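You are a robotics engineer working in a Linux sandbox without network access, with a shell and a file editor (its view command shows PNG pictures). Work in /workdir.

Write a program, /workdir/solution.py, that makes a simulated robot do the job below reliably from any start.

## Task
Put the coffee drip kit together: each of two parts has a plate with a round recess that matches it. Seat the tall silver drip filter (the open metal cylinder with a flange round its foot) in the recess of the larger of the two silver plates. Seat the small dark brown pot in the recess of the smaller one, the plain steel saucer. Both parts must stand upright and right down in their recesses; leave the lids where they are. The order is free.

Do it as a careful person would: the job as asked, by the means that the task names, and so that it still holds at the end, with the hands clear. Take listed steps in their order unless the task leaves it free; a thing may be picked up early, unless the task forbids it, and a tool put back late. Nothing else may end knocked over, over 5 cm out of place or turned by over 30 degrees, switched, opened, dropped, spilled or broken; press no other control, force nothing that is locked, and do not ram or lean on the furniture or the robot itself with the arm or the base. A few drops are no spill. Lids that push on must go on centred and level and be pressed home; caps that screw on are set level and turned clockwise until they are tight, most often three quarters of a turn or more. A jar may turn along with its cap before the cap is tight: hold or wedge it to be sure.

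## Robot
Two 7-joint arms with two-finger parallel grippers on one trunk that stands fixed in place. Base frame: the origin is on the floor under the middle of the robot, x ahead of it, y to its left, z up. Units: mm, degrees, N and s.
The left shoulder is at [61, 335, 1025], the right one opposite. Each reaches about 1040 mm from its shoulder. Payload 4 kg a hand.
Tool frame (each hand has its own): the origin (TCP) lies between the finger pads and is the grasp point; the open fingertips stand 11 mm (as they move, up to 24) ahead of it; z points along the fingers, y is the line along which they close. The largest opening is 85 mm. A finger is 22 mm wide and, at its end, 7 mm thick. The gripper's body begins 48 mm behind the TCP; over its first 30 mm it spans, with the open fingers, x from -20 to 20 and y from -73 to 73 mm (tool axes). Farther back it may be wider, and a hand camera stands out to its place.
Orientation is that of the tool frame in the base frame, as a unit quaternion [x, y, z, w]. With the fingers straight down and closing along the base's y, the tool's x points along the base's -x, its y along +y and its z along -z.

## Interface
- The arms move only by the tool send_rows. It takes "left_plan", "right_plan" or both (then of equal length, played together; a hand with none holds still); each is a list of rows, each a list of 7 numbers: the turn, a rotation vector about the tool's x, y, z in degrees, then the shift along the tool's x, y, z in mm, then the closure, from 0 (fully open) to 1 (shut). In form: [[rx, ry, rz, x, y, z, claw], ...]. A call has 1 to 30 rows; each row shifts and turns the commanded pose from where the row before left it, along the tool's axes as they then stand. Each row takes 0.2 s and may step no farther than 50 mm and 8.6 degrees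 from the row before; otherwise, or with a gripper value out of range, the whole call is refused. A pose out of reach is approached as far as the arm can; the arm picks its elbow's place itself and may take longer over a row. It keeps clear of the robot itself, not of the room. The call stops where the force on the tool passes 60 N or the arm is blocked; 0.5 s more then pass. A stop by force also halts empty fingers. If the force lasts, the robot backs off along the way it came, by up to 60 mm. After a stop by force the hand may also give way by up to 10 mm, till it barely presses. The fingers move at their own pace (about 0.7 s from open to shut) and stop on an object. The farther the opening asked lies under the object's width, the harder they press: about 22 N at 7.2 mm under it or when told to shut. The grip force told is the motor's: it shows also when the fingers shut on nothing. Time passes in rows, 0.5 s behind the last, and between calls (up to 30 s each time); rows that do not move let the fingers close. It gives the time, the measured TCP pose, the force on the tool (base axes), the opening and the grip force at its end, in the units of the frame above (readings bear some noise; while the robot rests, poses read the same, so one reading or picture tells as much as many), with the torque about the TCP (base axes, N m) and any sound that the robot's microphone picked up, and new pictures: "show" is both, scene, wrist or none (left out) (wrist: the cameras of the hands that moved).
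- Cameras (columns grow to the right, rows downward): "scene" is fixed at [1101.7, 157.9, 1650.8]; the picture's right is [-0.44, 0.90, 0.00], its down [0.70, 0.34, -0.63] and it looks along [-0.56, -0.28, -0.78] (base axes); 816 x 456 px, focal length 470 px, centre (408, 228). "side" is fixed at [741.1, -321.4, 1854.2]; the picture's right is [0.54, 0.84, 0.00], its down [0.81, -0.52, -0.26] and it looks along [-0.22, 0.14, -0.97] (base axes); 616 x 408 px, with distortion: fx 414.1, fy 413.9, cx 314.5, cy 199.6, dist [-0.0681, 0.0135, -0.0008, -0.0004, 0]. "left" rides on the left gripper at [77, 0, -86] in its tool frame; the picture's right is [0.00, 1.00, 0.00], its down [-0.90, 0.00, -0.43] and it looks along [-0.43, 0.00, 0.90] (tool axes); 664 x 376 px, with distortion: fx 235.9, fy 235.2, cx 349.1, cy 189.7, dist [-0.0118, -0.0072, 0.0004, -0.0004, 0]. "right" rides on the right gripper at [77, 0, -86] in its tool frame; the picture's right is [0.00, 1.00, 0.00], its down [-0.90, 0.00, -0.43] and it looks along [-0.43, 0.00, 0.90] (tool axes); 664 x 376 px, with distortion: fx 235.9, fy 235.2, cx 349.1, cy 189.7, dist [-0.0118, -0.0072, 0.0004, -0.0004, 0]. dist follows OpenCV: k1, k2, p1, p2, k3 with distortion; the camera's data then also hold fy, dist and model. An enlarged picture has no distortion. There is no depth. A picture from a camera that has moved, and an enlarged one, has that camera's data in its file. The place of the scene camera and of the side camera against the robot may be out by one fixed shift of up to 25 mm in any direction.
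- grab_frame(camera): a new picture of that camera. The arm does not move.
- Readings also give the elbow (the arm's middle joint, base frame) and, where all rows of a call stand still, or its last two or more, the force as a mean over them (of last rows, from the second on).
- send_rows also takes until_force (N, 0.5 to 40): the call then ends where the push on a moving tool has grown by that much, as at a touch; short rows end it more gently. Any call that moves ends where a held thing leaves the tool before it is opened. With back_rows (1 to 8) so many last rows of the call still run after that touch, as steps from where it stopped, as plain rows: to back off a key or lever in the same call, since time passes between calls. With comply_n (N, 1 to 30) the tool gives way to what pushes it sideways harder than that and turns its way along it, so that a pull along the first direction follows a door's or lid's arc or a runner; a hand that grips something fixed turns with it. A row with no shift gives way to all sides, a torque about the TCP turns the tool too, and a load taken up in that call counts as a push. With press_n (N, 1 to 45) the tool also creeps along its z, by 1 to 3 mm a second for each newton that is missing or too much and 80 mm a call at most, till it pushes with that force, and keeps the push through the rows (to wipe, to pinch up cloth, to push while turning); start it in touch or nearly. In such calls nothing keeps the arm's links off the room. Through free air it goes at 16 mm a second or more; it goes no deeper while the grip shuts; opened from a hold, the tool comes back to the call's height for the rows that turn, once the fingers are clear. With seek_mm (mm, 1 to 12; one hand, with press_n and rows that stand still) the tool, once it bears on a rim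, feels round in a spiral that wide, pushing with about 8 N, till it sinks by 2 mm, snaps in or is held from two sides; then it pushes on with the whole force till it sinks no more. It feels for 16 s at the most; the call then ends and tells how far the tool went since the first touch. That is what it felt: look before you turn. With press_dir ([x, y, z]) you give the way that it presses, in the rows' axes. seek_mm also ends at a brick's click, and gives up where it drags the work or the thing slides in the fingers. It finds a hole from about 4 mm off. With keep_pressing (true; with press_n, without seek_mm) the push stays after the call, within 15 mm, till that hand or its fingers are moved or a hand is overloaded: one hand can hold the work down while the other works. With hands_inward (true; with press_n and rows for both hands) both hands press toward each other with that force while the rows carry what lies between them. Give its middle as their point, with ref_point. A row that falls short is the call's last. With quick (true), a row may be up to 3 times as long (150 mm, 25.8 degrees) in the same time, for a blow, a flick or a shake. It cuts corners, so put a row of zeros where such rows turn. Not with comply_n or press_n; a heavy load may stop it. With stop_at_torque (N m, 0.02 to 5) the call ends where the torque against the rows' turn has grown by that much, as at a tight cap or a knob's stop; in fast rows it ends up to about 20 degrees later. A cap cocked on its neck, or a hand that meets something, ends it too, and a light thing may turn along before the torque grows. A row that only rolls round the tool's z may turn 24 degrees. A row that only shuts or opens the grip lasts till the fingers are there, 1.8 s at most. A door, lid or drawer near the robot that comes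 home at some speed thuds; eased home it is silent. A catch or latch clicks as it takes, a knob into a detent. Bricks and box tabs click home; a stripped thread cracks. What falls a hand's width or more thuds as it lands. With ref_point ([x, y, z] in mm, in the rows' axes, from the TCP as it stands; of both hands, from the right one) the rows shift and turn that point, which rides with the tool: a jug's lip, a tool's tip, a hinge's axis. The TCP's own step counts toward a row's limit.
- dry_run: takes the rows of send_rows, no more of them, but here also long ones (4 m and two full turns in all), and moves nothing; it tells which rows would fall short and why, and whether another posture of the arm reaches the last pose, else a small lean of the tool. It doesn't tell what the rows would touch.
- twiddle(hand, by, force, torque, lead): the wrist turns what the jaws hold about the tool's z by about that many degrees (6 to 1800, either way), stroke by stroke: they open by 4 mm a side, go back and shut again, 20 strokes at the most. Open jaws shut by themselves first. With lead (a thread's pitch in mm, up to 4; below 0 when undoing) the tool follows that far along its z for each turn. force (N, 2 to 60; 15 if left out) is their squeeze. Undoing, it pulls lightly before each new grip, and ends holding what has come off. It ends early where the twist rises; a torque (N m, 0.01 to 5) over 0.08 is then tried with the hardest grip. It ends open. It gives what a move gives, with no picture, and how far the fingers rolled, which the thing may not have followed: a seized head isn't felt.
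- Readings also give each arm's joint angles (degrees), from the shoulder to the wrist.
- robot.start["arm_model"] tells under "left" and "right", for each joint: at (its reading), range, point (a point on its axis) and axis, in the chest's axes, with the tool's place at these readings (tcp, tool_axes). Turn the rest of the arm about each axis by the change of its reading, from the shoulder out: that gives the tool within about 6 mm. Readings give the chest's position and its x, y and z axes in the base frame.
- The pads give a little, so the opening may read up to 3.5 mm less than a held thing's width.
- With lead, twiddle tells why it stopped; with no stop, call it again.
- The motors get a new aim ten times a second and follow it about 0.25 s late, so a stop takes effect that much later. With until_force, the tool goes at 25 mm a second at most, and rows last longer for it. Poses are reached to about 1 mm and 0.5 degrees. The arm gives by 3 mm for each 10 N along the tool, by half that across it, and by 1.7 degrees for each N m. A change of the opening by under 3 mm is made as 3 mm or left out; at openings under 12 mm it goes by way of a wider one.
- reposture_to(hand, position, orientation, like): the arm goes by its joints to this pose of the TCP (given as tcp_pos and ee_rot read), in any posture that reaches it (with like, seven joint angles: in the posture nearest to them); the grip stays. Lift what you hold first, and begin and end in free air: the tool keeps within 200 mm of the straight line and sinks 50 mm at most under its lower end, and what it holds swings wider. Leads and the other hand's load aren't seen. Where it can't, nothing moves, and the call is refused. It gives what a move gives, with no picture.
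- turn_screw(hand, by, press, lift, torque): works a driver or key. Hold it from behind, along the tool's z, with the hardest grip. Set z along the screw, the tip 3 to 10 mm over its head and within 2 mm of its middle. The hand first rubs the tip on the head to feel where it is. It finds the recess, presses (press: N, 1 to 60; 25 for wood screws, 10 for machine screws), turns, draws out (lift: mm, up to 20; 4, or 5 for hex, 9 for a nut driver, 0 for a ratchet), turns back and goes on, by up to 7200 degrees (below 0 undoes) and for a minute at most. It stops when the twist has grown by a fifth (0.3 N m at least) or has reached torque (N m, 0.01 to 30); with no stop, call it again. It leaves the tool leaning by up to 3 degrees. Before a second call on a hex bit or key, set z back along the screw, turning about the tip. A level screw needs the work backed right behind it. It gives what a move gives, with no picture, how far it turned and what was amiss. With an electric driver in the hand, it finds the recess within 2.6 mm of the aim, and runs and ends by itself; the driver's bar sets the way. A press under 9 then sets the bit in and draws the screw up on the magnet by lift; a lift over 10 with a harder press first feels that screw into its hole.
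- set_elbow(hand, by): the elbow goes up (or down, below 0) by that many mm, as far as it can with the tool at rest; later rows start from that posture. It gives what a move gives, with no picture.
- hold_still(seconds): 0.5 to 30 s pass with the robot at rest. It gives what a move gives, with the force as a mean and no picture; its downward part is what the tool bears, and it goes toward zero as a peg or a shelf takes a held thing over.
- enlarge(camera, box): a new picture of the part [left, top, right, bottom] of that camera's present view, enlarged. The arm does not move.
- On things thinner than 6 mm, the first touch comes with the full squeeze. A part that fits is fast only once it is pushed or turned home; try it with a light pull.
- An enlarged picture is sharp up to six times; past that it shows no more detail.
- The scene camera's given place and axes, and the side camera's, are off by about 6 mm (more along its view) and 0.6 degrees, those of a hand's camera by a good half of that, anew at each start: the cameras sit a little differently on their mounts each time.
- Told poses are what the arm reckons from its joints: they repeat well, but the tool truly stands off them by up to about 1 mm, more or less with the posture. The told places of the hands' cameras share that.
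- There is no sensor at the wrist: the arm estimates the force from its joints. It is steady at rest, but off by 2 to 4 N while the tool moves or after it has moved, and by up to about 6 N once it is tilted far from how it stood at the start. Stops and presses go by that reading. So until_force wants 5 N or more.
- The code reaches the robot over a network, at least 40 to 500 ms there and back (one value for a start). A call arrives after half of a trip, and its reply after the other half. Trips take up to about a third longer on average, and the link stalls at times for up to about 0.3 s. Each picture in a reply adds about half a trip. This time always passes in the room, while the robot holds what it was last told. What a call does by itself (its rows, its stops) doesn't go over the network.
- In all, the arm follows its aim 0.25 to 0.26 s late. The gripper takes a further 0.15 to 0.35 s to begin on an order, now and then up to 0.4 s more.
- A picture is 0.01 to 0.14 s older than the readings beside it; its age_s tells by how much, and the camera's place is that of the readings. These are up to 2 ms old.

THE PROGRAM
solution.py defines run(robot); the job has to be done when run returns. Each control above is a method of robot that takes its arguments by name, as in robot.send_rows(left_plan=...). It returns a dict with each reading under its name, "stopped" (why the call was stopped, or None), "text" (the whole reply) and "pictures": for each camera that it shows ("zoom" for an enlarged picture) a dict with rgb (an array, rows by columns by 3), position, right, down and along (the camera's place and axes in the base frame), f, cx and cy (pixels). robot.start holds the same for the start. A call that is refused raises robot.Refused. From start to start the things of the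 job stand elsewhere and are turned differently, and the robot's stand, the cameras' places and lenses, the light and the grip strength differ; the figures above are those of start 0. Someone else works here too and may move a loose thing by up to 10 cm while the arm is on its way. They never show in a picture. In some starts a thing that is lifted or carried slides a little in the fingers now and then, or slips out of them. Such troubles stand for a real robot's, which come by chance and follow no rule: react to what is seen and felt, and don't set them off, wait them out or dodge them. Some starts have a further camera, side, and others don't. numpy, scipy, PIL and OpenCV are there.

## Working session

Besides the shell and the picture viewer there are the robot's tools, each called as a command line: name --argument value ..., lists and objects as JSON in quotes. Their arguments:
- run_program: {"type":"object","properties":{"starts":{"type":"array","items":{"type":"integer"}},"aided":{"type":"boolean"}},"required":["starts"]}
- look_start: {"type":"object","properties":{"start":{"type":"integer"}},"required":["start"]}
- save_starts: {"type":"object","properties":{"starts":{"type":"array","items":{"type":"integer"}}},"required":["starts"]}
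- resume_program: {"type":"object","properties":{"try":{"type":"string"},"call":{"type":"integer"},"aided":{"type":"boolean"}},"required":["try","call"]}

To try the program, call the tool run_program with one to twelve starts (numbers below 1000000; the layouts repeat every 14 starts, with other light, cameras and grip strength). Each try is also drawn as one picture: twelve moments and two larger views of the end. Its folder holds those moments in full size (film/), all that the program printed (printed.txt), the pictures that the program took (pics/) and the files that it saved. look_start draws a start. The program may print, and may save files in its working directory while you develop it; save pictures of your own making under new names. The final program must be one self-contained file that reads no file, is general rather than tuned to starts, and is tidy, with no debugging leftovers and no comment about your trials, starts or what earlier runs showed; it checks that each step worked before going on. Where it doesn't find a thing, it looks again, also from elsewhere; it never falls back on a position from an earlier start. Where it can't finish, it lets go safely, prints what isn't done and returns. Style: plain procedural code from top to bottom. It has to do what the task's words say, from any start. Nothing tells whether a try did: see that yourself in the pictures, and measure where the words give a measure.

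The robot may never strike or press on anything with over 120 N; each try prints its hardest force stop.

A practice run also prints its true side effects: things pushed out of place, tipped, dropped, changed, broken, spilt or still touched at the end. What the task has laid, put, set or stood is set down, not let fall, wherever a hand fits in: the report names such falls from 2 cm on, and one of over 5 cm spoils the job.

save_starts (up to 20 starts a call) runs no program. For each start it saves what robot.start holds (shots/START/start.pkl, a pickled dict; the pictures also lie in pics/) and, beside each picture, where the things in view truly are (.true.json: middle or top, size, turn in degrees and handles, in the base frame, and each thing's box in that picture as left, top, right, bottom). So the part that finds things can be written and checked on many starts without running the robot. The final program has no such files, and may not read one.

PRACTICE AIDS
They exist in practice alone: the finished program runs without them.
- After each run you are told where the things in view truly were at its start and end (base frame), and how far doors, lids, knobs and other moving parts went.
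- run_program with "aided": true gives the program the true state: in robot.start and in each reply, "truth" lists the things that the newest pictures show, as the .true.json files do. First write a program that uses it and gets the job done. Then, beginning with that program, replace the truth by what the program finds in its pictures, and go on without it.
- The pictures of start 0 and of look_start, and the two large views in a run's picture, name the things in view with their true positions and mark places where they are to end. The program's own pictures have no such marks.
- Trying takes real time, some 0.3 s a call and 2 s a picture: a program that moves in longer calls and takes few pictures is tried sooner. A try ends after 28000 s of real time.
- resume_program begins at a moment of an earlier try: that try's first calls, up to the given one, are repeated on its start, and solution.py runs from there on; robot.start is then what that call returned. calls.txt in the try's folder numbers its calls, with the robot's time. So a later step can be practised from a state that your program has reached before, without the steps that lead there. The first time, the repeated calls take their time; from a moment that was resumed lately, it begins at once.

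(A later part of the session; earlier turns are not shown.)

run_program --starts '[1,2,3,4,5,8,13]' --aided true

```text
start 1: the program ran to its end; ended at 169 s after 134 calls; force stops 0; side effects: none; picture: runs/008_start1/film.png
truly, at the start (base frame, mm): coffee drip filter middle [837.0, -288.0, 804.0], turned 83.0 degrees; phin plate top [837.0, -109.0, 764.0], turned -93.0 degrees; small brown pot middle [926.0, 385.0, 786.0], turned -95.0 degrees; tin saucer top [859.0, 54.0, 764.0], turned 121.0 degrees
truly, at the end (base frame, mm): coffee drip filter middle [836.0, -109.0, 808.0], turned 89.0 degrees; phin plate top [837.0, -109.0, 764.0], turned -93.0 degrees; small brown pot middle [866.0, 64.0, 790.0], turned -119.0 degrees; tin saucer top [859.0, 55.0, 764.0], turned 121.0 degrees; filter lid middle [787.0, -456.0, 778.0], turned -93.0 degrees
truly, parts that move: tare button slides from 0 (shut) to 1 (open) mm: -0 at the start, -0 to -0 on the way, -0 at the end; power button slides from 0 (shut) to 1 (open) mm: -0 at the start, -0 to -0 on the way, -0 at the end
2.1, -333.6, 1060.3] w 85.1 F [-0.2, 0.9, -2.1] q [0, 13, 0, 93, 0, 55, 1]  
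   #119 t=153 send left [761.9, 86.6, 923.5] w 85.1 F [0.5, -0.1, 0.5] q [17, 52, -4, 51, 4, 57, -2]  
      cand pot [([858.0, 52.0], 0.76)]
      fit #120 pot [859.8  50.8 813.4] lean 3.2 foot [861.8  52.9 762.5] seen 1.00 sup 0.78 ERR [ 2.   1.  -1.5] true tilt 0
      fit #121 pot zoom [859.3  51.6 816. ] lean 0.3 foot [859.   51.6 765. ] seen 1.00 sup 0.95 ERR [0.4 0.7 1. ] true tilt 0
      handle 62 true 61.0
   #122 t=155 send left [761.6, 87.7, 920.9] w 85.1 F [0.7, 0.4, 1.1] q [17, 52, -4, 51, 4, 57, -2]  
      cand saucer [([820.0, -106.0], 0.27)]
      fit #123 saucer [858.2  55.  769.5] lean 0.0 foot  seen 0.57 sup 0.99 ERR [-0.8  0.   1.5] true tilt None
      fit #123 saucer fixz [858.1  55.2 766.4] lean 0.0 foot  seen 0.56 sup 0.93 ERR [-0.9  0.2 -1.6] true tilt None
      fit #124 saucer zoom fixz [858.7  54.7 766.4] lean 0.0 foot  seen 0.56 sup 0.99 ERR [-0.3 -0.3 -1.6] true tilt None
SEATED? pot True off 3.1 lean 0.3 dz 2.7
   #125 t=158 send left [647.9, 127.1, 1040.0] w 85.1 F [1.5, -0.2, 1.6] q [15, 30, -6, 71, 3, 59, -2]  
   #126 t=160 repo left [560.8, 335.2, 1059.3] w 85.1 F [1.0, 0.1, 0.1] q [-1, 12, 0, 93, -1, 54, 1]  
   #127 t=162 send right [737.0, -140.6, 924.3] w 85.1 F [1.5, 0.4, -1.7] q [14, 46, -4, 64, 3, 50, -1]  
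      cand filter [([838.0, -108.0], 0.49)]
      fit #128 filter [ 836.1 -108.8  852.3] lean 0.8 foot [ 837.3 -109.2  765.3] seen 1.00 sup 0.97 ERR [ 0.7 -0.   1.3] true tilt 0
      fit #129 filter zoom [ 836.3 -108.9  851.4] lean 1.0 foot [ 837.8 -109.4  764.4] seen 1.00 sup 0.82 ERR [ 1.  -0.1  0.4] true tilt 0
   #130 t=165 send right [738.8, -136.7, 922.1] w 85.1 F [1.0, -1.3, -1.5] q [14, 46, -4, 64, 3, 50, -2]  
      cand plate [([836.0, -110.0], 0.62)]
      fit #131 plate [ 837.3 -109.2  771.1] lean 0.0 foot  seen 0.40 sup 1.00 ERR [ 0.3 -0.2  3.1] true tilt None
      fit #131 plate fixz [ 837.1 -109.2  768.4] lean 0.0 foot  seen 0.40 sup 1.00 ERR [ 0.1 -0.2  0.4] true tilt None
      fit #132 plate zoom fixz [ 837.4 -109.3  768.4] lean 0.0 foot  seen 0.40 sup 1.00 ERR [ 0.4 -0.3  0.4] true tilt None
SEATED? filter True off 0.4 lean 1.0 dz -0.0
   #133 t=167 send right [624.4, -170.3, 1039.5] w 85.1 F [-0.3, 0.4, -1.3] q [12, 25, -5, 79, 3, 56, -2]  
   #134 t=169 repo right [560.4, -335.9, 1059.4] w 85.1 F [-0.1, 1.1, -3.1] q [0, 12, 1, 93, -1, 54, 1]  
The pot is seated in the saucer.
The filter is seated in the plate.

start 2: the program ran to its end; ended at 397 s after 281 calls; force stops 0; side effects: none; picture: runs/008_start2/film.png
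truly, at the start (base frame, mm): coffee drip filter middle [788.0, -311.0, 804.0], turned 2.0 degrees; phin plate top [831.0, -116.0, 764.0], turned 56.0 degrees; small brown pot middle [702.0, 99.0, 786.0], turned 1.0 degrees; tin saucer top [836.0, 71.0, 764.0], turned -99.0 degrees
truly, at the end (base frame, mm): coffee drip filter middle [830.0, -113.0, 808.0], turned 12.0 degrees; phin plate top [831.0, -114.0, 764.0], turned 61.0 degrees; small brown pot middle [823.0, 69.0, 790.0], turned 7.0 degrees; tin saucer top [836.0, 71.0, 764.0], turned -99.0 degrees; filter lid middle [764.0, -460.0, 778.0], turned -90.0 degrees
059.4] w 84.8 F [1.4, -0.1, -0.9] q [0, 13, 2, 93, -1, 54, 2]  
   #266 t=377 send left [738.6, 105.1, 926.0] w 85.1 F [0.1, -2.0, -0.8] q [16, 47, -5, 60, 4, 53, -2]  
      cand pot [([836.0, 72.0], 0.76)]
      fit #267 pot [836.6  70.7 814.6] lean 0.8 foot [836.1  71.2 763.6] seen 1.00 sup 0.90 ERR [-1.6  0.1 -0.4] true tilt 0
      fit #268 pot zoom [835.9  70.8 815.5] lean 0.0 foot [835.9  70.8 764.5] seen 1.00 sup 0.95 ERR [-2.  -0.   0.5] true tilt 0
      handle -174 true -173.0
   #269 t=381 send left [738.0, 103.8, 920.8] w 85.1 F [-1.2, -0.7, 0.3] q [16, 48, -5, 61, 4, 52, -2]  
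      cand saucer [([816.0, -108.0], 0.28)]
      fit #270 saucer [835.3  71.2 768.8] lean 0.0 foot  seen 0.57 sup 0.97 ERR [-0.7  0.2  0.8] true tilt None
      fit #270 saucer fixz [835.3  71.3 765.6] lean 0.0 foot  seen 0.55 sup 0.86 ERR [-0.7  0.3 -2.4] true tilt None
      fit #271 saucer zoom fixz [835.7  70.9 765.6] lean 0.0 foot  seen 0.55 sup 0.95 ERR [-0.3 -0.1 -2.4] true tilt None
SEATED? pot True off 0.2 lean 0.0 dz 2.9
   #272 t=384 send left [624.9, 141.8, 1041.0] w 85.1 F [0.5, -2.4, -0.8] q [14, 26, -6, 77, 3, 57, -2]  
   #273 t=386 repo left [560.8, 334.6, 1060.3] w 85.1 F [-0.5, -0.2, 0.2] q [-1, 13, 0, 93, -1, 54, 2]  
   #274 t=389 send right [729.9, -143.5, 924.5] w 84.8 F [2.5, -0.9, -1.3] q [14, 45, -3, 66, 2, 50, -1]  
      cand filter [([832.0, -112.0], 0.49)]
      fit #275 filter [ 829.5 -112.7  852.7] lean 0.4 foot [ 830.  -112.5  765.7] seen 0.98 sup 0.94 ERR [-0.2  0.4  1.7] true tilt 0
      fit #276 filter zoom [ 829.1 -112.8  851.5] lean 1.8 foot [ 831.9 -113.   764.6] seen 1.00 sup 0.86 ERR [0.5 0.1 0.5] true tilt 0
   #277 t=392 send right [729.8, -140.8, 921.9] w 84.8 F [2.1, -1.0, -0.1] q [14, 45, -3, 66, 3, 49, -1]  
      cand plate [([828.0, -114.0], 0.57)]
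      fit #278 plate [ 829.3 -113.6  771.2] lean 0.0 foot  seen 0.42 sup 1.00 ERR [-1.7  0.4  3.2] true tilt None
      fit #278 plate fixz [ 829.1 -113.6  768.9] lean 0.0 foot  seen 0.42 sup 1.00 ERR [-1.9  0.4  0.9] true tilt None
      fit #279 plate zoom fixz [ 829.2 -113.6  768.9] lean 0.0 foot  seen 0.42 sup 1.00 ERR [-1.8  0.4  0.9] true tilt None
SEATED? filter True off 2.7 lean 1.8 dz -0.3
   #280 t=395 send right [614.8, -174.3, 1040.0] w 84.8 F [0.6, -1.5, -1.3] q [13, 24, -4, 81, 2, 55, -1]  
   #281 t=397 repo right [561.3, -335.1, 1060.0] w 84.8 F [0.9, -0.1, -1.7] q [0, 13, 2, 93, -1, 55, 2]  
The pot is seated in the saucer.
The filter is seated in the plate.

start 3: the program ran to its end; ended at 209 s after 146 calls; force stops 0; side effects: tin saucer was pushed out of place; picture: runs/008_start3/film.png
truly, at the start (base frame, mm): coffee drip filter middle [891.0, -191.0, 804.0], turned 6.0 degrees; phin plate top [885.0, -12.0, 764.0], turned 28.0 degrees; small brown pot middle [824.0, 338.0, 786.0], turned 177.0 degrees; tin saucer top [750.0, 149.0, 764.0], turned 89.0 degrees; steel saucer middle [750.0, 149.0, 765.0], turned 89.0 degrees
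truly, at the end (base frame, mm): coffee drip filter middle [885.0, -10.0, 808.0], turned 10.0 degrees; phin plate top [885.0, -12.0, 764.0], turned 28.0 degrees; small brown pot middle [763.0, 70.0, 790.0], turned 157.0 degrees; tin saucer top [750.0, 75.0, 764.0], turned 99.0 degrees; filter lid middle [808.0, -376.0, 778.0], turned -87.0 degrees; tall glass middle [751.0, -629.0, 835.0], turned -87.0 degrees; steel saucer middle [750.0, 75.0, 765.0], turned 99.0 degrees
0.9  1.3  2.6] true tilt None
      fit #131 plate fixz [883.9 -10.6 767.5] lean 0.0 foot  seen 0.40 sup 1.00 ERR [-1.1  1.4 -0.5] true tilt None
      fit #132 plate zoom fixz [884.1 -10.8 767.5] lean 0.0 foot  seen 0.40 sup 1.00 ERR [-0.9  1.2 -0.5] true tilt None
SEATED? filter True off 1.1 lean 0.6 dz 0.6
   #133 t=195 send left [652.6, 112.7, 924.2] w 85.1 F [0.4, -2.8, 1.8] q [17, 36, -5, 82, 4, 42, -2]  
      cand pot [([748.0, 76.0], 0.75)]
      fit #134 pot [749.7  75.6 813.2] lean 0.8 foot [749.9  76.2 762.2] seen 1.00 sup 0.77 ERR [ 0.6  0.  -1.8] true tilt 0
      fit #135 pot zoom [748.9  76.  815.8] lean 1.4 foot [747.8  76.4 764.8] seen 1.00 sup 0.95 ERR [-0.8  0.3  0.8] true tilt 0
      handle -24 true -23.0
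   #136 t=197 send left [652.9, 112.0, 922.9] w 85.1 F [1.2, -0.5, 2.5] q [17, 37, -5, 82, 4, 42, -3]  
      cand saucer []
      fit #137 saucer [747.8  76.1 769.4] lean 0.0 foot  seen 0.57 sup 1.00 ERR [-2.2  1.1  1.4] true tilt None
      fit #137 saucer fixz [747.7  76.2 767.1] lean 0.0 foot  seen 0.56 sup 0.99 ERR [-2.3  1.2 -0.9] true tilt None
      fit #138 saucer zoom fixz [748.3  76.  767.1] lean 0.0 foot  seen 0.56 sup 1.00 ERR [-1.7  1.  -0.9] true tilt None
SEATED? pot True off 0.7 lean 1.4 dz 1.7
   #139 t=201 send left [796.0, 28.1, 919.1] w 85.1 F [-0.8, -1.6, -0.4] q [21, 59, -4, 39, 4, 59, -1]  
      cand filter [([886.0, -10.0], 0.52)]
      fit #140 filter [883.8  -9.3 851.9] lean 0.1 foot [884.   -9.4 764.9] seen 1.00 sup 0.99 ERR [-1.1  0.7  0.9] true tilt 0
      fit #141 filter zoom [883.4  -9.3 850.5] lean 1.5 foot [885.6 -10.  763.6] seen 1.00 sup 0.95 ERR [-0.5  0.4 -0.4] true tilt 0
   #142 t=203 send left [796.1, 26.1, 920.2] w 85.1 F [0.5, -1.4, 1.2] q [21, 58, -4, 39, 4, 58, -1]  
      cand plate [([882.0, -10.0], 0.51), ([794.0, -378.0], 0.45)]
      fit #143 plate [883.8 -11.  770.8] lean 0.0 foot  seen 0.41 sup 1.00 ERR [-1.2  1.   2.8] true tilt None
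      fit #143 plate fixz [883.5 -10.9 767.5] lean 0.0 foot  seen 0.40 sup 1.00 ERR [-1.5  1.1 -0.5] true tilt None
      fit #144 plate zoom fixz [883.8 -11.1 767.5] lean 0.0 foot  seen 0.40 sup 1.00 ERR [-1.2  0.9 -0.5] true tilt None
SEATED? filter True off 2.1 lean 1.5 dz 0.1
   #145 t=206 send left [684.3, 72.1, 1040.0] w 85.1 F [0.1, -0.2, 2.3] q [19, 35, -6, 64, 4, 57, -2]  
   #146 t=209 repo left [561.3, 335.3, 1059.6] w 85.1 F [0.6, -2.2, 1.9] q [0, 13, 1, 93, -1, 54, 2]  
The pot is seated in the saucer.
The filter is seated in the plate.

start 4: the program ran to its end; ended at 103 s after 78 calls; force stops 0; side effects: none; picture: runs/008_start4/film.png
truly, at the start (base frame, mm): coffee drip filter middle [673.0, -310.0, 804.0], turned 121.0 degrees; phin plate top [867.0, -70.0, 764.0], turned -1.0 degrees; small brown pot middle [765.0, 382.0, 786.0], turned -62.0 degrees; tin saucer top [675.0, 23.0, 764.0], turned 55.0 degrees; steel saucer middle [675.0, 23.0, 765.0], turned 55.0 degrees; filter lid middle [724.0, -486.0, 778.0], turned -92.0 degrees
truly, at the end (base frame, mm): coffee drip filter middle [866.0, -70.0, 808.0], turned 133.0 degrees; phin plate top [867.0, -70.0, 764.0], turned -1.0 degrees; small brown pot middle [678.0, 35.0, 790.0], turned -96.0 degrees; tin saucer top [675.0, 23.0, 764.0], turned 55.0 degrees; filter lid middle [724.0, -486.0, 778.0], turned -92.0 degrees; steel saucer middle [675.0, 23.0, 765.0], turned 55.0 degrees
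truly, parts that move: tare button slides from 0 (shut) to 1 (open) mm: -0 at the start, -0 to -0 on the way, -0 at the end; power button slides from 0 (shut) to 1 (open) mm: -0 at the start, -0 to -0 on the way, -0 at the end
.1 -0.4  4.6] true tilt None
      fit #63 plate fixz [866.7 -70.4 769.5] lean 0.0 foot  seen 0.42 sup 1.00 ERR [-0.3 -0.4  1.5] true tilt None
      fit #64 plate zoom fixz [867.  -70.6 769.5] lean 0.0 foot  seen 0.42 sup 1.00 ERR [-0.  -0.6  1.5] true tilt None
SEATED? filter True off 1.3 lean 1.2 dz -0.6
   #65 t=91 send right [589.0, -30.5, 922.4] w 84.7 F [0.7, -0.1, 1.1] q [25, 34, -6, 87, 6, 40, -4]  
      cand pot [([676.0, 20.0], 0.74)]
      fit #66 pot [677.5  21.2 813.9] lean 1.6 foot [677.8  22.6 762.9] seen 1.00 sup 0.86 ERR [ 1.2  1.8 -1.1] true tilt 0
      fit #67 pot zoom [676.9  21.2 815.6] lean 0.5 foot [677.3  21.  764.6] seen 1.00 sup 0.81 ERR [0.7 1.  0.6] true tilt 0
      handle 86 true 84.0
   #68 t=93 send right [587.6, -29.5, 924.0] w 84.7 F [1.4, 1.1, 1.5] q [25, 34, -7, 87, 6, 40, -4]  
      cand saucer [([860.0, -86.0], 0.27)]
      fit #69 saucer [674.8  22.5 771.9] lean 0.0 foot  seen 0.57 sup 1.00 ERR [-0.2 -0.5  3.9] true tilt None
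      fit #69 saucer fixz [674.7  22.8 768.7] lean 0.0 foot  seen 0.57 sup 0.93 ERR [-0.3 -0.2  0.7] true tilt None
      fit #70 saucer zoom fixz [675.5  22.6 768.7] lean 0.0 foot  seen 0.57 sup 1.00 ERR [ 0.5 -0.4  0.7] true tilt None
SEATED? pot True off 2.4 lean 0.5 dz -0.0
   #71 t=96 send right [768.7, -102.8, 922.9] w 84.7 F [0.1, -0.6, 0.4] q [16, 52, -4, 50, 3, 58, -1]  
      cand filter [([866.0, -70.0], 0.41)]
      fit #72 filter [866.3 -70.  852.9] lean 0.5 foot [866.9 -69.5 765.9] seen 0.88 sup 0.99 ERR [0.6 0.3 1.9] true tilt 0
      fit #73 filter zoom [866.2 -70.1 851.8] lean 1.3 foot [868.2 -69.9 764.9] seen 0.93 sup 0.93 ERR [1.2 0.  0.9] true tilt 0
   #74 t=98 send right [769.2, -102.4, 923.4] w 84.7 F [-0.7, 0.9, 3.0] q [16, 52, -3, 50, 3, 58, -1]  
      cand plate [([866.0, -70.0], 0.5), ([710.0, -480.0], 0.31)]
      fit #75 plate [866.5 -70.8 772. ] lean 0.0 foot  seen 0.42 sup 0.98 ERR [-0.5 -0.8  4. ] true tilt None
      fit #75 plate fixz [866.4 -70.9 769.5] lean 0.0 foot  seen 0.42 sup 0.98 ERR [-0.6 -0.9  1.5] true tilt None
      fit #76 plate zoom fixz [866.7 -70.9 769.5] lean 0.0 foot  seen 0.42 sup 1.00 ERR [-0.3 -0.9  1.5] true tilt None
SEATED? filter True off 1.8 lean 1.3 dz -0.7
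   #77 t=101 send right [654.6, -138.8, 1038.5] w 84.7 F [0.6, 0.1, -0.8] q [15, 30, -4, 71, 3, 59, -1]  
   #78 t=103 repo right [561.1, -334.9, 1060.3] w 84.7 F [0.2, -0.8, 0.1] q [0, 13, 1, 93, -1, 54, 2]  
The pot is seated in the saucer.
The filter is seated in the plate.

start 5: the program ran to its end; ended at 355 s after 221 calls; force stops 0; side effects: tin saucer was pushed out of place; picture: runs/008_start5/film.png
truly, at the start (base frame, mm): coffee drip filter middle [634.0, -350.0, 804.0], turned -104.0 degrees; phin plate top [754.0, -164.0, 764.0], turned -95.0 degrees; small brown pot middle [842.0, 344.0, 786.0], turned 116.0 degrees; tin saucer top [775.0, 148.0, 764.0], turned 32.0 degrees; filter plate middle [754.0, -164.0, 765.0], turned -95.0 degrees
truly, at the end (base frame, mm): coffee drip filter middle [754.0, -163.0, 808.0], turned -90.0 degrees; phin plate top [754.0, -164.0, 764.0], turned -95.0 degrees; small brown pot middle [842.0, 343.0, 790.0], turned 116.0 degrees; tin saucer top [835.0, 344.0, 764.0], turned 47.0 degrees; filter lid middle [693.0, -510.0, 778.0], turned -95.0 degrees; filter plate middle [754.0, -164.0, 765.0], turned -95.0 degrees; steel saucer middle [835.0, 344.0, 765.0], turned 47.0 degrees
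truly, parts that move: tare button slides from 0 (shut) to 1 (open) mm: -0 at the start, -0 to -0 on the way, -0 at the end; power button slides from 0 (shut) to 1 (open) mm: -0 at the start, -0 to -0 on the way, -0 at the end; whisk turns from 0 (shut) to 360 (open) degrees: 0.1 at the start, 0.1 to 0.1 on the way, 0.1 at the end; frother button slides from 0 (shut) to 1 (open) mm: -0 at the start, -0 to -0 on the way, -0 at the end
 54, 0, 47, 0, 59, 1]  
      cand saucer []
   #203 t=332 send left [830.8, 406.9, 922.3] w 85.1 F [-0.4, 1.0, -1.3] q [-6, 58, 1, 38, -1, 64, 1]  
      cand saucer [([1014.0, 512.0], 0.27)]
      fit #204 saucer [1021.1  511.   769.4] lean 0.0 foot  seen 0.57 sup 0.26 ERR [186.1 167.    1.4] true tilt None
      fit #204 saucer fixz [1021.5  511.5  768. ] lean 0.0 foot  seen 0.57 sup 0.29 ERR [186.5 167.5   0. ] true tilt None
   #205 t=335 send left [712.3, 396.2, 1039.4] w 85.1 F [0.2, 0.3, -0.6] q [-6, 34, 0, 63, -1, 63, 1]  
   #206 t=337 repo left [561.2, 334.0, 1059.7] w 85.1 F [-0.2, 0.5, 0.4] q [-2, 13, -2, 93, 1, 54, 0]  
   #207 t=339 send right [577.1, -347.7, 1033.6] w 85.1 F [-0.3, 2.0, 2.1] q [-2, 16, 0, 94, -1, 50, 2]  
      cand saucer []
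   #209 t=341 send right [746.6, -348.7, 1033.9] w 85.1 F [1.7, 0.7, 1.3] q [-1, 40, 1, 55, -1, 66, 1]  
      cand saucer [([692.0, -512.0], 0.87)]
   #211 t=344 send right [593.8, -484.0, 921.6] w 85.1 F [1.5, -0.4, 1.1] q [-14, 28, 4, 99, -4, 34, 4]  
      cand saucer [([738.0, -164.0], 0.3)]
      fit #212 saucer [ 729.1 -232.3  822.3] lean 0.0 foot  seen 0.72 sup 0.99 ERR [-105.9 -576.3   54.3] true tilt None
   #213 t=348 send right [651.8, -190.2, 922.8] w 85.1 F [1.2, 0.4, 1.5] q [11, 34, -3, 87, 2, 39, -1]  
      cand filter [([756.0, -164.0], 0.47)]
      fit #214 filter [ 753.3 -163.8  852. ] lean 0.7 foot [ 754.4 -163.5  765. ] seen 1.00 sup 0.99 ERR [-0.2 -0.7  1. ] true tilt 0
      fit #215 filter zoom [ 753.  -164.1  851.1] lean 1.4 foot [ 755.1 -163.4  764.1] seen 1.00 sup 0.88 ERR [ 0.  -0.8  0.1] true tilt 0
   #216 t=350 send right [653.9, -187.9, 922.9] w 85.1 F [1.7, -0.6, 1.4] q [12, 34, -3, 87, 2, 40, -2]  
      cand plate [([752.0, -164.0], 0.6)]
      fit #217 plate [ 753.5 -164.8  771.1] lean 0.0 foot  seen 0.41 sup 1.00 ERR [-0.5 -0.8  3.1] true tilt None
      fit #217 plate fixz [ 753.3 -164.9  768.2] lean 0.0 foot  seen 0.41 sup 1.00 ERR [-0.7 -0.9  0.2] true tilt None
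      fit #218 plate zoom fixz [ 753.4 -165.1  768.2] lean 0.0 foot  seen 0.41 sup 1.00 ERR [-0.6 -1.1  0.2] true tilt None
SEATED? filter True off 2.3 lean 1.4 dz -0.1
   #219 t=354 send right [537.4, -217.1, 1040.2] w 85.1 F [0.7, 0.9, 0.9] q [10, 12, -4, 97, 1, 51, -1]  
   #220 t=355 repo right [561.1, -335.7, 1059.7] w 85.1 F [1.6, 0.7, 1.9] q [0, 13, 2, 93, -1, 54, 2]  
Not done: the pot is not seated in the saucer; the saucer was not found standing on the bench.
The filter is seated in the plate.

start 8: the program ran to its end; ended at 101 s after 91 calls; force stops 0; side effects: none; picture: runs/008_start8/film.png
truly, at the start (base frame, mm): coffee drip filter middle [756.0, -215.0, 804.0], turned 134.0 degrees; phin plate top [838.0, -45.0, 764.0], turned -88.0 degrees; small brown pot middle [718.0, 404.0, 786.0], turned -20.0 degrees; tin saucer top [783.0, 241.0, 764.0], turned 9.0 degrees; steel saucer middle [783.0, 241.0, 765.0], turned 9.0 degrees
truly, at the end (base frame, mm): coffee drip filter middle [838.0, -46.0, 808.0], turned 139.0 degrees; phin plate top [838.0, -45.0, 764.0], turned -88.0 degrees; small brown pot middle [771.0, 248.0, 790.0], turned -34.0 degrees; tin saucer top [783.0, 241.0, 764.0], turned 9.0 degrees; steel saucer middle [783.0, 241.0, 765.0], turned 9.0 degrees; filter lid middle [818.0, -396.0, 778.0], turned -88.0 degrees; tall glass middle [754.0, -647.0, 835.0], turned -88.0 degrees
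oot  seen 0.39 sup 1.00 ERR [-0.6 -1.3  0.2] true tilt None
SEATED? filter True off 2.6 lean 2.3 dz -0.2
   #76 t=87 send right [629.3, -123.1, 1039.3] w 85.3 F [-1.0, -1.6, 0.0] q [15, 28, -7, 75, 4, 58, -2]  
   #77 t=90 repo right [561.7, -333.9, 1059.9] w 85.3 F [-1.6, -0.7, 1.0] q [-1, 13, 0, 93, 0, 54, 1]  
   #78 t=92 send left [679.9, 253.7, 923.4] w 85.3 F [0.7, 0.6, 0.1] q [6, 36, -1, 83, 0, 41, 0]  
      cand pot [([780.0, 240.0], 0.74)]
      fit #79 pot [782.  239.6 812.5] lean 1.8 foot [783.4 240.3 761.5] seen 1.00 sup 0.79 ERR [-0.7  0.3 -2.5] true tilt 0
      fit #80 pot zoom [781.5 239.6 815.9] lean 1.4 foot [780.3 239.7 764.9] seen 1.00 sup 0.97 ERR [-2.5  0.   0.9] true tilt 0
      handle 146 true 146.0
   #81 t=94 send left [678.9, 253.9, 921.9] w 85.3 F [0.9, -0.1, 1.6] q [6, 35, -1, 84, 0, 40, 0]  
      cand saucer [([822.0, -52.0], 0.29)]
      fit #82 saucer [781.2 241.4 770.5] lean 0.0 foot  seen 0.57 sup 0.96 ERR [-1.8  0.4  2.5] true tilt None
      fit #82 saucer fixz [781.2 241.6 767.2] lean 0.0 foot  seen 0.56 sup 0.91 ERR [-1.8  0.6 -0.8] true tilt None
      fit #83 saucer zoom fixz [782.  240.9 767.2] lean 0.0 foot  seen 0.55 sup 0.95 ERR [-1.  -0.1 -0.8] true tilt None
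SEATED? pot True off 2.1 lean 1.4 dz 1.7
   #84 t=96 send left [744.9, -1.2, 922.6] w 85.3 F [-0.3, -0.9, 1.5] q [24, 56, -4, 43, 3, 62, -1]  
      cand filter [([840.0, -46.0], 0.4)]
      fit #85 filter [837.3 -45.3 853.2] lean 0.5 foot [838.1 -45.4 766.2] seen 1.00 sup 0.98 ERR [-0.3  0.6  2.2] true tilt 0
      fit #86 filter zoom [836.5 -45.4 851.1] lean 1.6 foot [838.9 -45.9 764.2] seen 1.00 sup 0.99 ERR [-0.3  0.3  0.1] true tilt 0
   #87 t=97 send left [745.8, -0.3, 923.5] w 85.3 F [-0.8, -0.8, 0.3] q [24, 55, -4, 44, 4, 60, -1]  
      cand plate [([836.0, -44.0], 0.61), ([824.0, -398.0], 0.4)]
      fit #88 plate [837.3 -44.3 770.2] lean 0.0 foot  seen 0.41 sup 1.00 ERR [-0.7  0.7  2.2] true tilt None
      fit #88 plate fixz [837.2 -44.2 768.2] lean 0.0 foot  seen 0.40 sup 1.00 ERR [-0.8  0.8  0.2] true tilt None
      fit #89 plate zoom fixz [837.3 -44.4 768.2] lean 0.0 foot  seen 0.40 sup 1.00 ERR [-0.7  0.6  0.2] true tilt None
SEATED? filter True off 2.2 lean 1.6 dz -0.0
   #90 t=99 send left [637.6, 52.2, 1039.9] w 85.3 F [0.5, -1.0, 1.8] q [23, 32, -5, 67, 3, 60, -1]  
   #91 t=101 repo left [560.8, 335.6, 1059.6] w 85.3 F [0.6, -1.7, 1.4] q [1, 13, 3, 93, -2, 54, 2]  
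The pot is seated in the saucer.
The filter is seated in the plate.

start 13: the program ran to its end; ended at 138 s after 89 calls; force stops 0; side effects: none; picture: runs/008_start13/film.png
truly, at the start (base frame, mm): coffee drip filter middle [768.0, -294.0, 804.0], turned 131.0 degrees; phin plate top [833.0, -135.0, 764.0], turned -92.0 degrees; small brown pot middle [880.0, 289.0, 786.0], turned -165.0 degrees; tin saucer top [863.0, 137.0, 764.0], turned -60.0 degrees; tall glass middle [714.0, -731.0, 835.0], turned -92.0 degrees; steel saucer middle [863.0, 137.0, 765.0], turned -60.0 degrees
truly, at the end (base frame, mm): coffee drip filter middle [832.0, -134.0, 808.0], turned 141.0 degrees; phin plate top [833.0, -135.0, 764.0], turned -92.0 degrees; small brown pot middle [877.0, 139.0, 790.0], turned -173.0 degrees; tin saucer top [863.0, 137.0, 764.0], turned -60.0 degrees; filter lid middle [792.0, -484.0, 778.0], turned -92.0 degrees; filter plate middle [833.0, -135.0, 765.0], turned -92.0 degrees
3] w 84.8 F [0.4, -2.4, 1.0] q [0, 13, 1, 93, -1, 54, 1]  
   #74 t=116 send left [761.9, 163.0, 922.9] w 85.3 F [-2.0, 0.4, -3.9] q [12, 48, -2, 58, 2, 53, -1]  
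      cand pot [([862.0, 138.0], 0.7)]
      fit #75 pot [862.7 137.2 813.7] lean 0.7 foot [862.8 137.8 762.7] seen 1.00 sup 0.84 ERR [ 0.7  0.3 -1.3] true tilt 0
      fit #76 pot zoom [862.  137.4 815.2] lean 0.2 foot [861.8 137.4 764.2] seen 1.00 sup 0.91 ERR [-0.2  0.2  0.2] true tilt 0
      handle 8 true 7.0
   #77 t=119 send left [761.8, 161.3, 922.1] w 85.3 F [-1.4, 0.6, -3.5] q [12, 49, -2, 58, 2, 53, 0]  
      cand saucer [([818.0, -124.0], 0.31)]
      fit #78 saucer [861.8 137.3 769.1] lean 0.0 foot  seen 0.57 sup 1.00 ERR [-1.2  0.3  1.1] true tilt None
      fit #78 saucer fixz [861.8 137.3 766.8] lean 0.0 foot  seen 0.56 sup 0.99 ERR [-1.2  0.3 -1.2] true tilt None
      fit #79 saucer zoom fixz [862.3 137.  766.8] lean 0.0 foot  seen 0.56 sup 1.00 ERR [-0.7  0.  -1.2] true tilt None
SEATED? pot True off 0.6 lean 0.2 dz 1.4
   #80 t=123 send left [645.8, 189.5, 1040.6] w 85.3 F [-0.8, -1.7, -4.6] q [11, 27, -3, 76, 2, 58, 0]  
   #81 t=126 repo left [560.9, 333.9, 1060.3] w 85.3 F [-0.2, -0.3, -3.2] q [0, 13, 1, 93, -1, 54, 2]  
   #82 t=129 send right [729.9, -159.0, 923.7] w 84.8 F [-1.5, -2.4, 0.7] q [12, 44, -3, 67, 3, 49, -1]  
      cand filter [([832.0, -132.0], 0.53)]
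      fit #83 filter [ 830.4 -132.6  851.3] lean 0.7 foot [ 831.2 -131.8  764.3] seen 1.00 sup 0.97 ERR [-1.2  1.8  0.3] true tilt 0
      fit #84 filter zoom [ 830.2 -132.5  850.5] lean 1.4 foot [ 832.3 -132.3  763.6] seen 1.00 sup 0.94 ERR [-0.7  1.6 -0.4] true tilt 0
   #85 t=132 send right [731.4, -158.4, 922.6] w 84.8 F [-0.1, -3.0, 0.6] q [13, 44, -3, 67, 3, 49, -1]  
      cand plate [([830.0, -132.0], 0.62), ([992.0, -448.0], 0.27)]
      fit #86 plate [ 830.9 -132.1  770.8] lean 0.0 foot  seen 0.42 sup 1.00 ERR [-2.1  2.9  2.8] true tilt None
      fit #86 plate fixz [ 830.8 -132.1  769.6] lean 0.0 foot  seen 0.42 sup 1.00 ERR [-2.2  2.9  1.6] true tilt None
      fit #87 plate zoom fixz [ 831.2 -132.2  769.6] lean 0.0 foot  seen 0.41 sup 1.00 ERR [-1.8  2.8  1.6] true tilt None
SEATED? filter True off 1.2 lean 1.4 dz -2.0
   #88 t=136 send right [616.8, -188.5, 1039.6] w 84.8 F [-2.7, -4.7, -0.2] q [11, 23, -4, 82, 2, 55, -1]  
   #89 t=138 repo right [561.4, -334.0, 1059.6] w 84.8 F [-0.3, -1.8, -0.5] q [0, 13, 1, 93, -1, 54, 1]  
The pot is seated in the saucer.
The filter is seated in the plate.
```

```bash
cd /workdir; sed -e 's/ true tilt None//; s/ q \[[^]]*\]//' runs/008_start5/printed.txt | cut -c1-170 | head -120
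```

```text
      cand pot [([854.0, 338.0], 0.57)]
      cand filter [([642.0, -346.0], 0.74), ([806.0, -196.0], 0.29)]
      cand saucer [([788.0, 140.0], 0.82), ([750.0, -158.0], 0.38), ([696.0, -506.0], 0.33)]
      cand plate [([764.0, -166.0], 0.84), ([708.0, -514.0], 0.27)]
   #1 t=8 repo left [561.2, 334.9, 1060.0] w 85.1 F [-0.8, 0.9, -0.3]  
   #2 t=16 repo right [561.0, -334.5, 1059.8] w 85.1 F [0.3, -0.9, 1.8]  
   #3 t=19 send left [750.6, 337.4, 922.2] w 85.1 F [0.3, 1.1, 0.1]  
      shift [-3.  -0.8  1. ] match 0.92
      cand pot [([834.0, 356.0], 0.77), ([898.0, 498.0], 0.58)]
      fit #4 pot [835.7 356.5 808.7] lean 0.7 foot [836.2 356.9 757.7] seen 1.00 sup 1.00 ERR [ 0.5 -0.8 -2.3] true tilt 0
      fit #5 pot zoom [835.  356.2 811. ] lean 0.2 foot [835.1 356.1 760. ] seen 1.00 sup 1.00 ERR [-0.4 -1.3 -0. ] true tilt 0
      handle -64 true -64.0
   #6 t=23 send left [689.2, 167.3, 922.4] w 85.1 F [0.4, 1.4, 0.5]  
      cand saucer [([774.0, 148.0], 0.81), ([752.0, -144.0], 0.41)]
      fit #7 saucer [773.3 148.8 768.2] lean 0.0 foot  seen 1.00 sup 1.00 ERR [-1.7  0.8  0.2]
      fit #8 saucer zoom [773.6 148.6 765.4] lean 0.0 foot  seen 1.00 sup 1.00 ERR [-1.4  0.6 -2.6]
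SEATED? pot False off 216.5 lean 0.2 dz -1.4
PINCH pot left (array([829.8, 392.3, 801. ]), 'tilt 18')
   #9 t=26 send left [828.9, 393.0, 856.6] w 36.1 F [-0.3, -0.1, -0.9]  
      fit #10 pot [835.4 356.  810.5] lean 0.2 foot [835.5 355.8 759.5] seen 0.81 sup 0.87 ERR [ 0.  -1.6 -0.5] true tilt 0
   #11 t=30 send left [829.9, 391.7, 801.3] w 36.1 F [-0.3, 0.9, 0.2]  
   #12 t=32 send left [829.9, 391.9, 801.5] w 6.8 F [-0.5, 1.4, 0.4]  
      fit #13 pot [834.6 355.3 810.7] lean 0.2 foot [834.7 355.1 759.7] seen 0.49 sup 0.98 ERR [-0.2 -1.5 -0.3] true tilt 0
   #14 t=34 send left [830.3, 391.8, 820.1] w 6.8 F [-0.3, 0.9, -1.9]  
PICK_UP pot True
      fit #15 pot [834.5 355.4 829.6] lean 0.2 foot [834.3 355.4 778.6] seen 0.49 sup 1.00 ERR [-0.5 -1.3 -0.4] true tilt 0
      fit #15 saucer fixz [773.3 146.9 765.4] lean 0.0 foot  seen 0.37 sup 1.00 ERR [-1.7 -1.1 -2.6]
      cand saucer [([774.0, 152.0], 0.54)]
      fit #15 saucer [774.1 150.2 767.9] lean 0.0 foot  seen 0.36 sup 1.00 ERR [-0.9  2.2 -0.1]
      fit #15 saucer fixz [773.3 146.9 765.4] lean 0.0 foot  seen 0.37 sup 1.00 ERR [-1.7 -1.1 -2.6]
   #16 t=37 send left [801.5, 279.3, 820.6] w 6.8 F [-0.7, 0.4, -1.2]  
      fit #17 pot [800.6 242.4 830.8] lean 0.2 foot [800.6 242.6 779.8] seen 0.49 sup 1.00 ERR [-0.5 -1.  -0.2] true tilt 0
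      fit #17 saucer fixz [773.3 146.7 765.4] lean 0.0 foot  seen 0.57 sup 1.00 ERR [-1.7 -1.3 -2.6]
   #18 t=39 send left [778.9, 182.4, 819.4] w 6.8 F [0.6, 1.2, -0.5]  
      fit #19 pot [773.  147.  829.7] lean 0.6 foot [772.9 147.5 778.7] seen 0.49 sup 1.00 ERR [-1.  -0.6  0.7] true tilt 1
      fit #19 saucer fixz [773.9 147.7 765.4] lean 0.0 foot  seen 0.34 sup 1.00 ERR [-1.1 -0.3 -2.6]
   #20 t=42 send left [779.8, 183.4, 805.5] w 6.8 F [-0.6, 1.2, 1.3] stopped in row 8 (left hand): the force on the tool changed by as much as was asked; the commanded po
      fit #21 pot [773.7 147.8 816.3] lean 0.1 foot [773.7 147.7 765.3] seen 0.49 sup 1.00 ERR [-0.2 -1.1  0.3] true tilt 1
      fit #21 saucer fixz [773.9 147.4 765.4] lean 0.0 foot  seen 0.32 sup 1.00 ERR [-1.1 -0.6 -2.6]
   #22 t=44 send left [779.2, 182.0, 818.2] w 6.8 F [-0.1, 2.3, -1.2]  
      fit #23 pot [773.3 146.  828.9] lean 0.4 foot [773.  145.8 777.9] seen 0.50 sup 0.98 ERR [-0.8 -0.9 -0.1] true tilt 1
      fit #23 saucer fixz [774.1 147.4 765.4] lean 0.0 foot  seen 0.34 sup 1.00 ERR [-0.9 -0.6 -2.6]
   #24 t=47 send left [779.8, 182.6, 805.4] w 6.8 F [0.8, 0.8, 0.8] stopped in row 8 (left hand): the force on the tool changed by as much as was asked; the commanded pos
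      fit #25 pot [773.9 146.8 816. ] lean 0.4 foot [774.2 147.1 765. ] seen 0.49 sup 1.00 ERR [-0.9 -0.9  0. ] true tilt 1
      fit #25 saucer fixz [774.  147.5 765.4] lean 0.0 foot  seen 0.31 sup 1.00 ERR [-1.  -0.5 -2.6]
   #26 t=48 send left [778.2, 183.4, 818.7] w 6.8 F [0.2, 0.8, -2.0]  
      fit #27 pot [772.3 147.6 829.6] lean 0.2 foot [772.1 147.5 778.6] seen 0.49 sup 0.98 ERR [-0.7 -0.3  0.6] true tilt 1
      fit #27 saucer fixz [773.8 147.5 765.4] lean 0.0 foot  seen 0.33 sup 1.00 ERR [-1.2 -0.5 -2.6]
   #28 t=51 send left [779.9, 182.2, 805.4] w 6.8 F [-1.1, 0.3, 1.1] stopped in row 8 (left hand): the force on the tool changed by as much as was asked; the commanded po
      fit #29 pot [774.  146.7 816.4] lean 0.3 foot [774.2 146.5 765.4] seen 0.49 sup 0.98 ERR [-0.9 -0.3  0.4] true tilt 1
      fit #29 saucer fixz [774.1 147.4 765.4] lean 0.0 foot  seen 0.33 sup 1.00 ERR [-0.9 -0.6 -2.6]
   #30 t=52 send left [778.5, 181.7, 818.5] w 6.8 F [0.0, 1.9, -1.0]  
      fit #31 pot [772.6 146.2 829.7] lean 0.1 foot [772.6 146.3 778.7] seen 0.49 sup 1.00 ERR [-0.4 -0.6  0.7] true tilt 1
      fit #31 saucer fixz [774.  147.6 765.4] lean 0.0 foot  seen 0.36 sup 1.00 ERR [-1.  -0.4 -2.6]
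   #32 t=56 send left [779.6, 183.3, 805.4] w 6.8 F [0.3, 1.1, 1.2] stopped in row 8 (left hand): the force on the tool changed by as much as was asked; the commanded pos
      fit #33 pot [773.4 147.5 816.2] lean 0.1 foot [773.5 147.6 765.2] seen 0.48 sup 0.98 ERR [-0.5 -0.3  0.2] true tilt 1
      fit #33 saucer fixz [773.9 147.5 765.4] lean 0.0 foot  seen 0.32 sup 1.00 ERR [-1.1 -0.5 -2.6]
   #34 t=57 send left [778.9, 182.4, 818.2] w 6.1 F [0.2, 2.5, -1.3]  
      fit #35 pot [772.6 146.8 828.9] lean 4.9 foot [776.9 146.3 778.1] seen 0.49 sup 0.92 ERR [-0.7 -0.2 -0. ] true tilt 5
      fit #35 saucer fixz [773.9 147.6 765.4] lean 0.0 foot  seen 0.35 sup 1.00 ERR [-1.1 -0.4 -2.6]
   #36 t=58 send left [778.8, 182.6, 820.3] w 6.1 F [0.1, -0.1, -0.8]  
      fit #37 pot [773.3 146.1 830.6] lean 0.1 foot [773.2 146.1 779.6] seen 0.49 sup 1.00 ERR [-0.1 -0.7  0.6] true tilt 1
      fit #37 saucer fixz [774.  147.5 765.4] lean 0.0 foot  seen 0.38 sup 1.00 ERR [-1.  -0.5 -2.6]
   #38 t=61 send left [778.9, 182.5, 806.0] w 6.1 F [0.8, 1.6, 1.6] stopped in row 8 (left hand): the force on the tool changed by as much as was asked; the commanded pos
   #39 t=64 send left [829.9, 393.8, 805.6] w 6.5 F [-0.5, 1.2, 1.7]  
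   #40 t=66 send left [830.1, 392.4, 805.7] w 6.1 F [-0.6, 0.6, 1.2] stopped in row 5 (left hand): the force on the tool changed by as much as was asked; the commanded po
   #41 t=68 send left [831.1, 391.8, 806.0] w 36.1 F [1.2, 0.2, -0.3]  
   #42 t=70 send left [830.4, 392.0, 904.0] w 36.1 F [-0.7, 1.9, 0.4]  
LET_GO
PUT_DOWN
   #43 t=70 send left [830.7, 392.0, 905.7] w 36.1 F [-0.1, 0.8, -0.1]  
   #44 t=73 send left [673.0, 173.5, 923.5] w 85.1 F [-0.4, 0.9, -0.1]  
      cand pot [([838.0, 372.0], 0.56)]
      fit #45 pot [773.3 146.1 830.6] lean 0.1 foot [773.2 146.1 779.6] seen 1.00 sup 0.00 ERR [ -62.2 -210.4   15.6] true tilt 0
      fit #45 pot [840.1 363.2 806.9] lean 1.6 foot [840.2 361.8 755.9] seen 1.00 sup 0.72 ERR [ 4.7  6.1 -8.1] true tilt 0
   #46 t=75 send left [738.4, 359.0, 923.2] w 85.1 F [0.5, 1.2, -0.7]  
      cand pot [([834.0, 356.0], 0.79), ([892.0, 516.0], 0.63)]
      fit #47 pot [834.8 355.6 812.1] lean 2.4 foot [836.9 355.6 761.2] seen 1.00 sup 0.88 ERR [ 0.4 -0.9 -2.9] true tilt 0
      fit #48 pot zoom [834.7 355.2 814.2] lean 0.8 foot [834.3 355.9 763.2] seen 1.00 sup 0.91 ERR [-0.9 -0.9 -0.8] true tilt 0
      handle -64 true -64.0
   #49 t=78 send left [672.8, 172.7, 923.4] w 85.1 F [0.7, 1.1, 0.7]  
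      cand saucer [([752.0, -144.0], 0.42)]
      fit #50 saucer [773.3 146.9 765.4] lean 0.0 foot  seen 1.00 sup 0.00 ERR [ -61.7 -197.1   -2.6]
      fit #50 saucer [ 744.4 -117.   798.6] lean 0.0 foot  seen 0.87 sup 0.53 ERR [ -90.6 -461.    30.6]
   #51 t=81 send left [556.9, 203.1, 1039.2] w 85.1 F [0.2, 1.1, -0.7]  
   #52 t=82 repo left [561.8, 335.4, 1060.1] w 85.1 F [0.0, 1.8, -0.9]  
      cand saucer [([750.0, -158.0], 0.4), ([696.0, -506.0], 0.34)]
   #54 t=86 send left [666.8, -97.5, 924.0] w 85.1 F [0.3, 0.9, 1.0]  
      cand saucer [([746.0, -148.0], 0.26)]
      fit #55 saucer [ 741.  -154.5  805.3] lean 0.0 foot  seen 1.00 sup 0.51 ERR [ -94.  -498.5   37.3]
   #56 t=89 send left [633.6, -335.8, 918.6] w 85.1 F [5.7, 3.7, 0.7]  
   #57 t=92 repo left [560.5, 336.5, 1060.8] w 85.1 F [0.2, 1.1, 1.0]  
   #58 t=96 send left [621.9, -339.4, 924.2] w 85.1 F [0.8, 31.1, 4.0]  
      cand saucer [([766.0, -174.0], 0.5)]
      fit #59 saucer [ 724.4 -196.5  825.1] lean 0.0 foot  seen 0.34 sup 1.00 ERR [-110.6 -540.5   57.1]
      fit #59 saucer fixz [ 763.7 -174.8  768. ] lean 0.0 foot  seen 0.39 sup 0.43 ERR [ -71.3 -518.8   -0. ]
      cand saucer [([734.0, -138.0], 0.35), ([748.0, -168.0], 0.34), ([520.0, -374.0], 0.26)]
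   #61 t=99 send left [637.4, -102.0, 944.5] w 85.1 F [0.5, 2.6, -0.5]  
   #62 t=102 repo left [561.4, 335.5, 1059.9] w 85.1 F [0.4, 0.9, -0.4]  
   #63 t=105 send left [650.2, -79.1, 923.3] w 85.1 F [0.6, 1.9, 0.4]  
      cand saucer [([746.0, -148.0], 0.29)]
      fit #64 saucer [ 739.2 -151.5  804.2] lean 0.0 foot  seen 1.00 sup 0.47 ERR [ -95.8 -495.5   36.2]
   #65 t=106 send left [664.2, -107.5, 923.4] w 85.1 F [1.2, 0.9, 0.3]  
      cand saucer [([746.0, -148.0], 0.28)]
      fit #66 saucer [ 741.3 -155.8  804.7] lean 0.0 foot  seen 1.00 sup 0.46 ERR [ -93.7 -499.8   36.7]
   #67 t=109 send left [465.3, -288.1, 922.9] w 85.1 F [-0.4, 1.2, 0.3]  
      cand saucer [([740.0, -172.0], 0.35)]
      fit #68 saucer [ 713.1 -182.3  803.2] lean 0.0 foot  seen 1.00 sup 0.52 ERR [-121.9 -526.3   35.2]
   #69 t=113 send left [577.1, 348.0, 1031.1] w 85.1 F [0.7, 1.1, -0.9]  
      cand saucer [([748.0, -142.0], 0.75)]
   #71 t=117 send left [664.4, -83.5, 921.3] w 85.1 F [-0.4, 3.1, 0.1]  
      cand saucer [([746.0, -148.0], 0.28)]
      fit #72 saucer [ 740.7 -153.4  804.6] lean 0.0 foot  seen 1.00 sup 0.50 ERR [ -94.3 -497.4   36.6]
   #73 t=121 send left [745.2, 348.3, 1031.0] w 85.1 F [0.5, 1.7, -1.2]  
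      cand saucer [([752.0, -144.0], 0.64)]
   #75 t=125 send left [668.4, -84.3, 924.5] w 85.1 F [2.0, 0.1, -0.2]  
      cand saucer [([746.0, -148.0], 0.26)]
      fit #76 saucer [ 741.5 -152.6  805.2] lean 0.0 foot  seen 1.00 sup 0.49 ERR [ -93.5 -496.6   37.2]
   #77 t=128 send left [583.7, 135.4, 1030.6] w 85.1 F [0.4, 1.5, 0.1]  
      cand saucer [([742.0, -148.0], 0.54), ([1054.0, 430.0], 0.27)]
```

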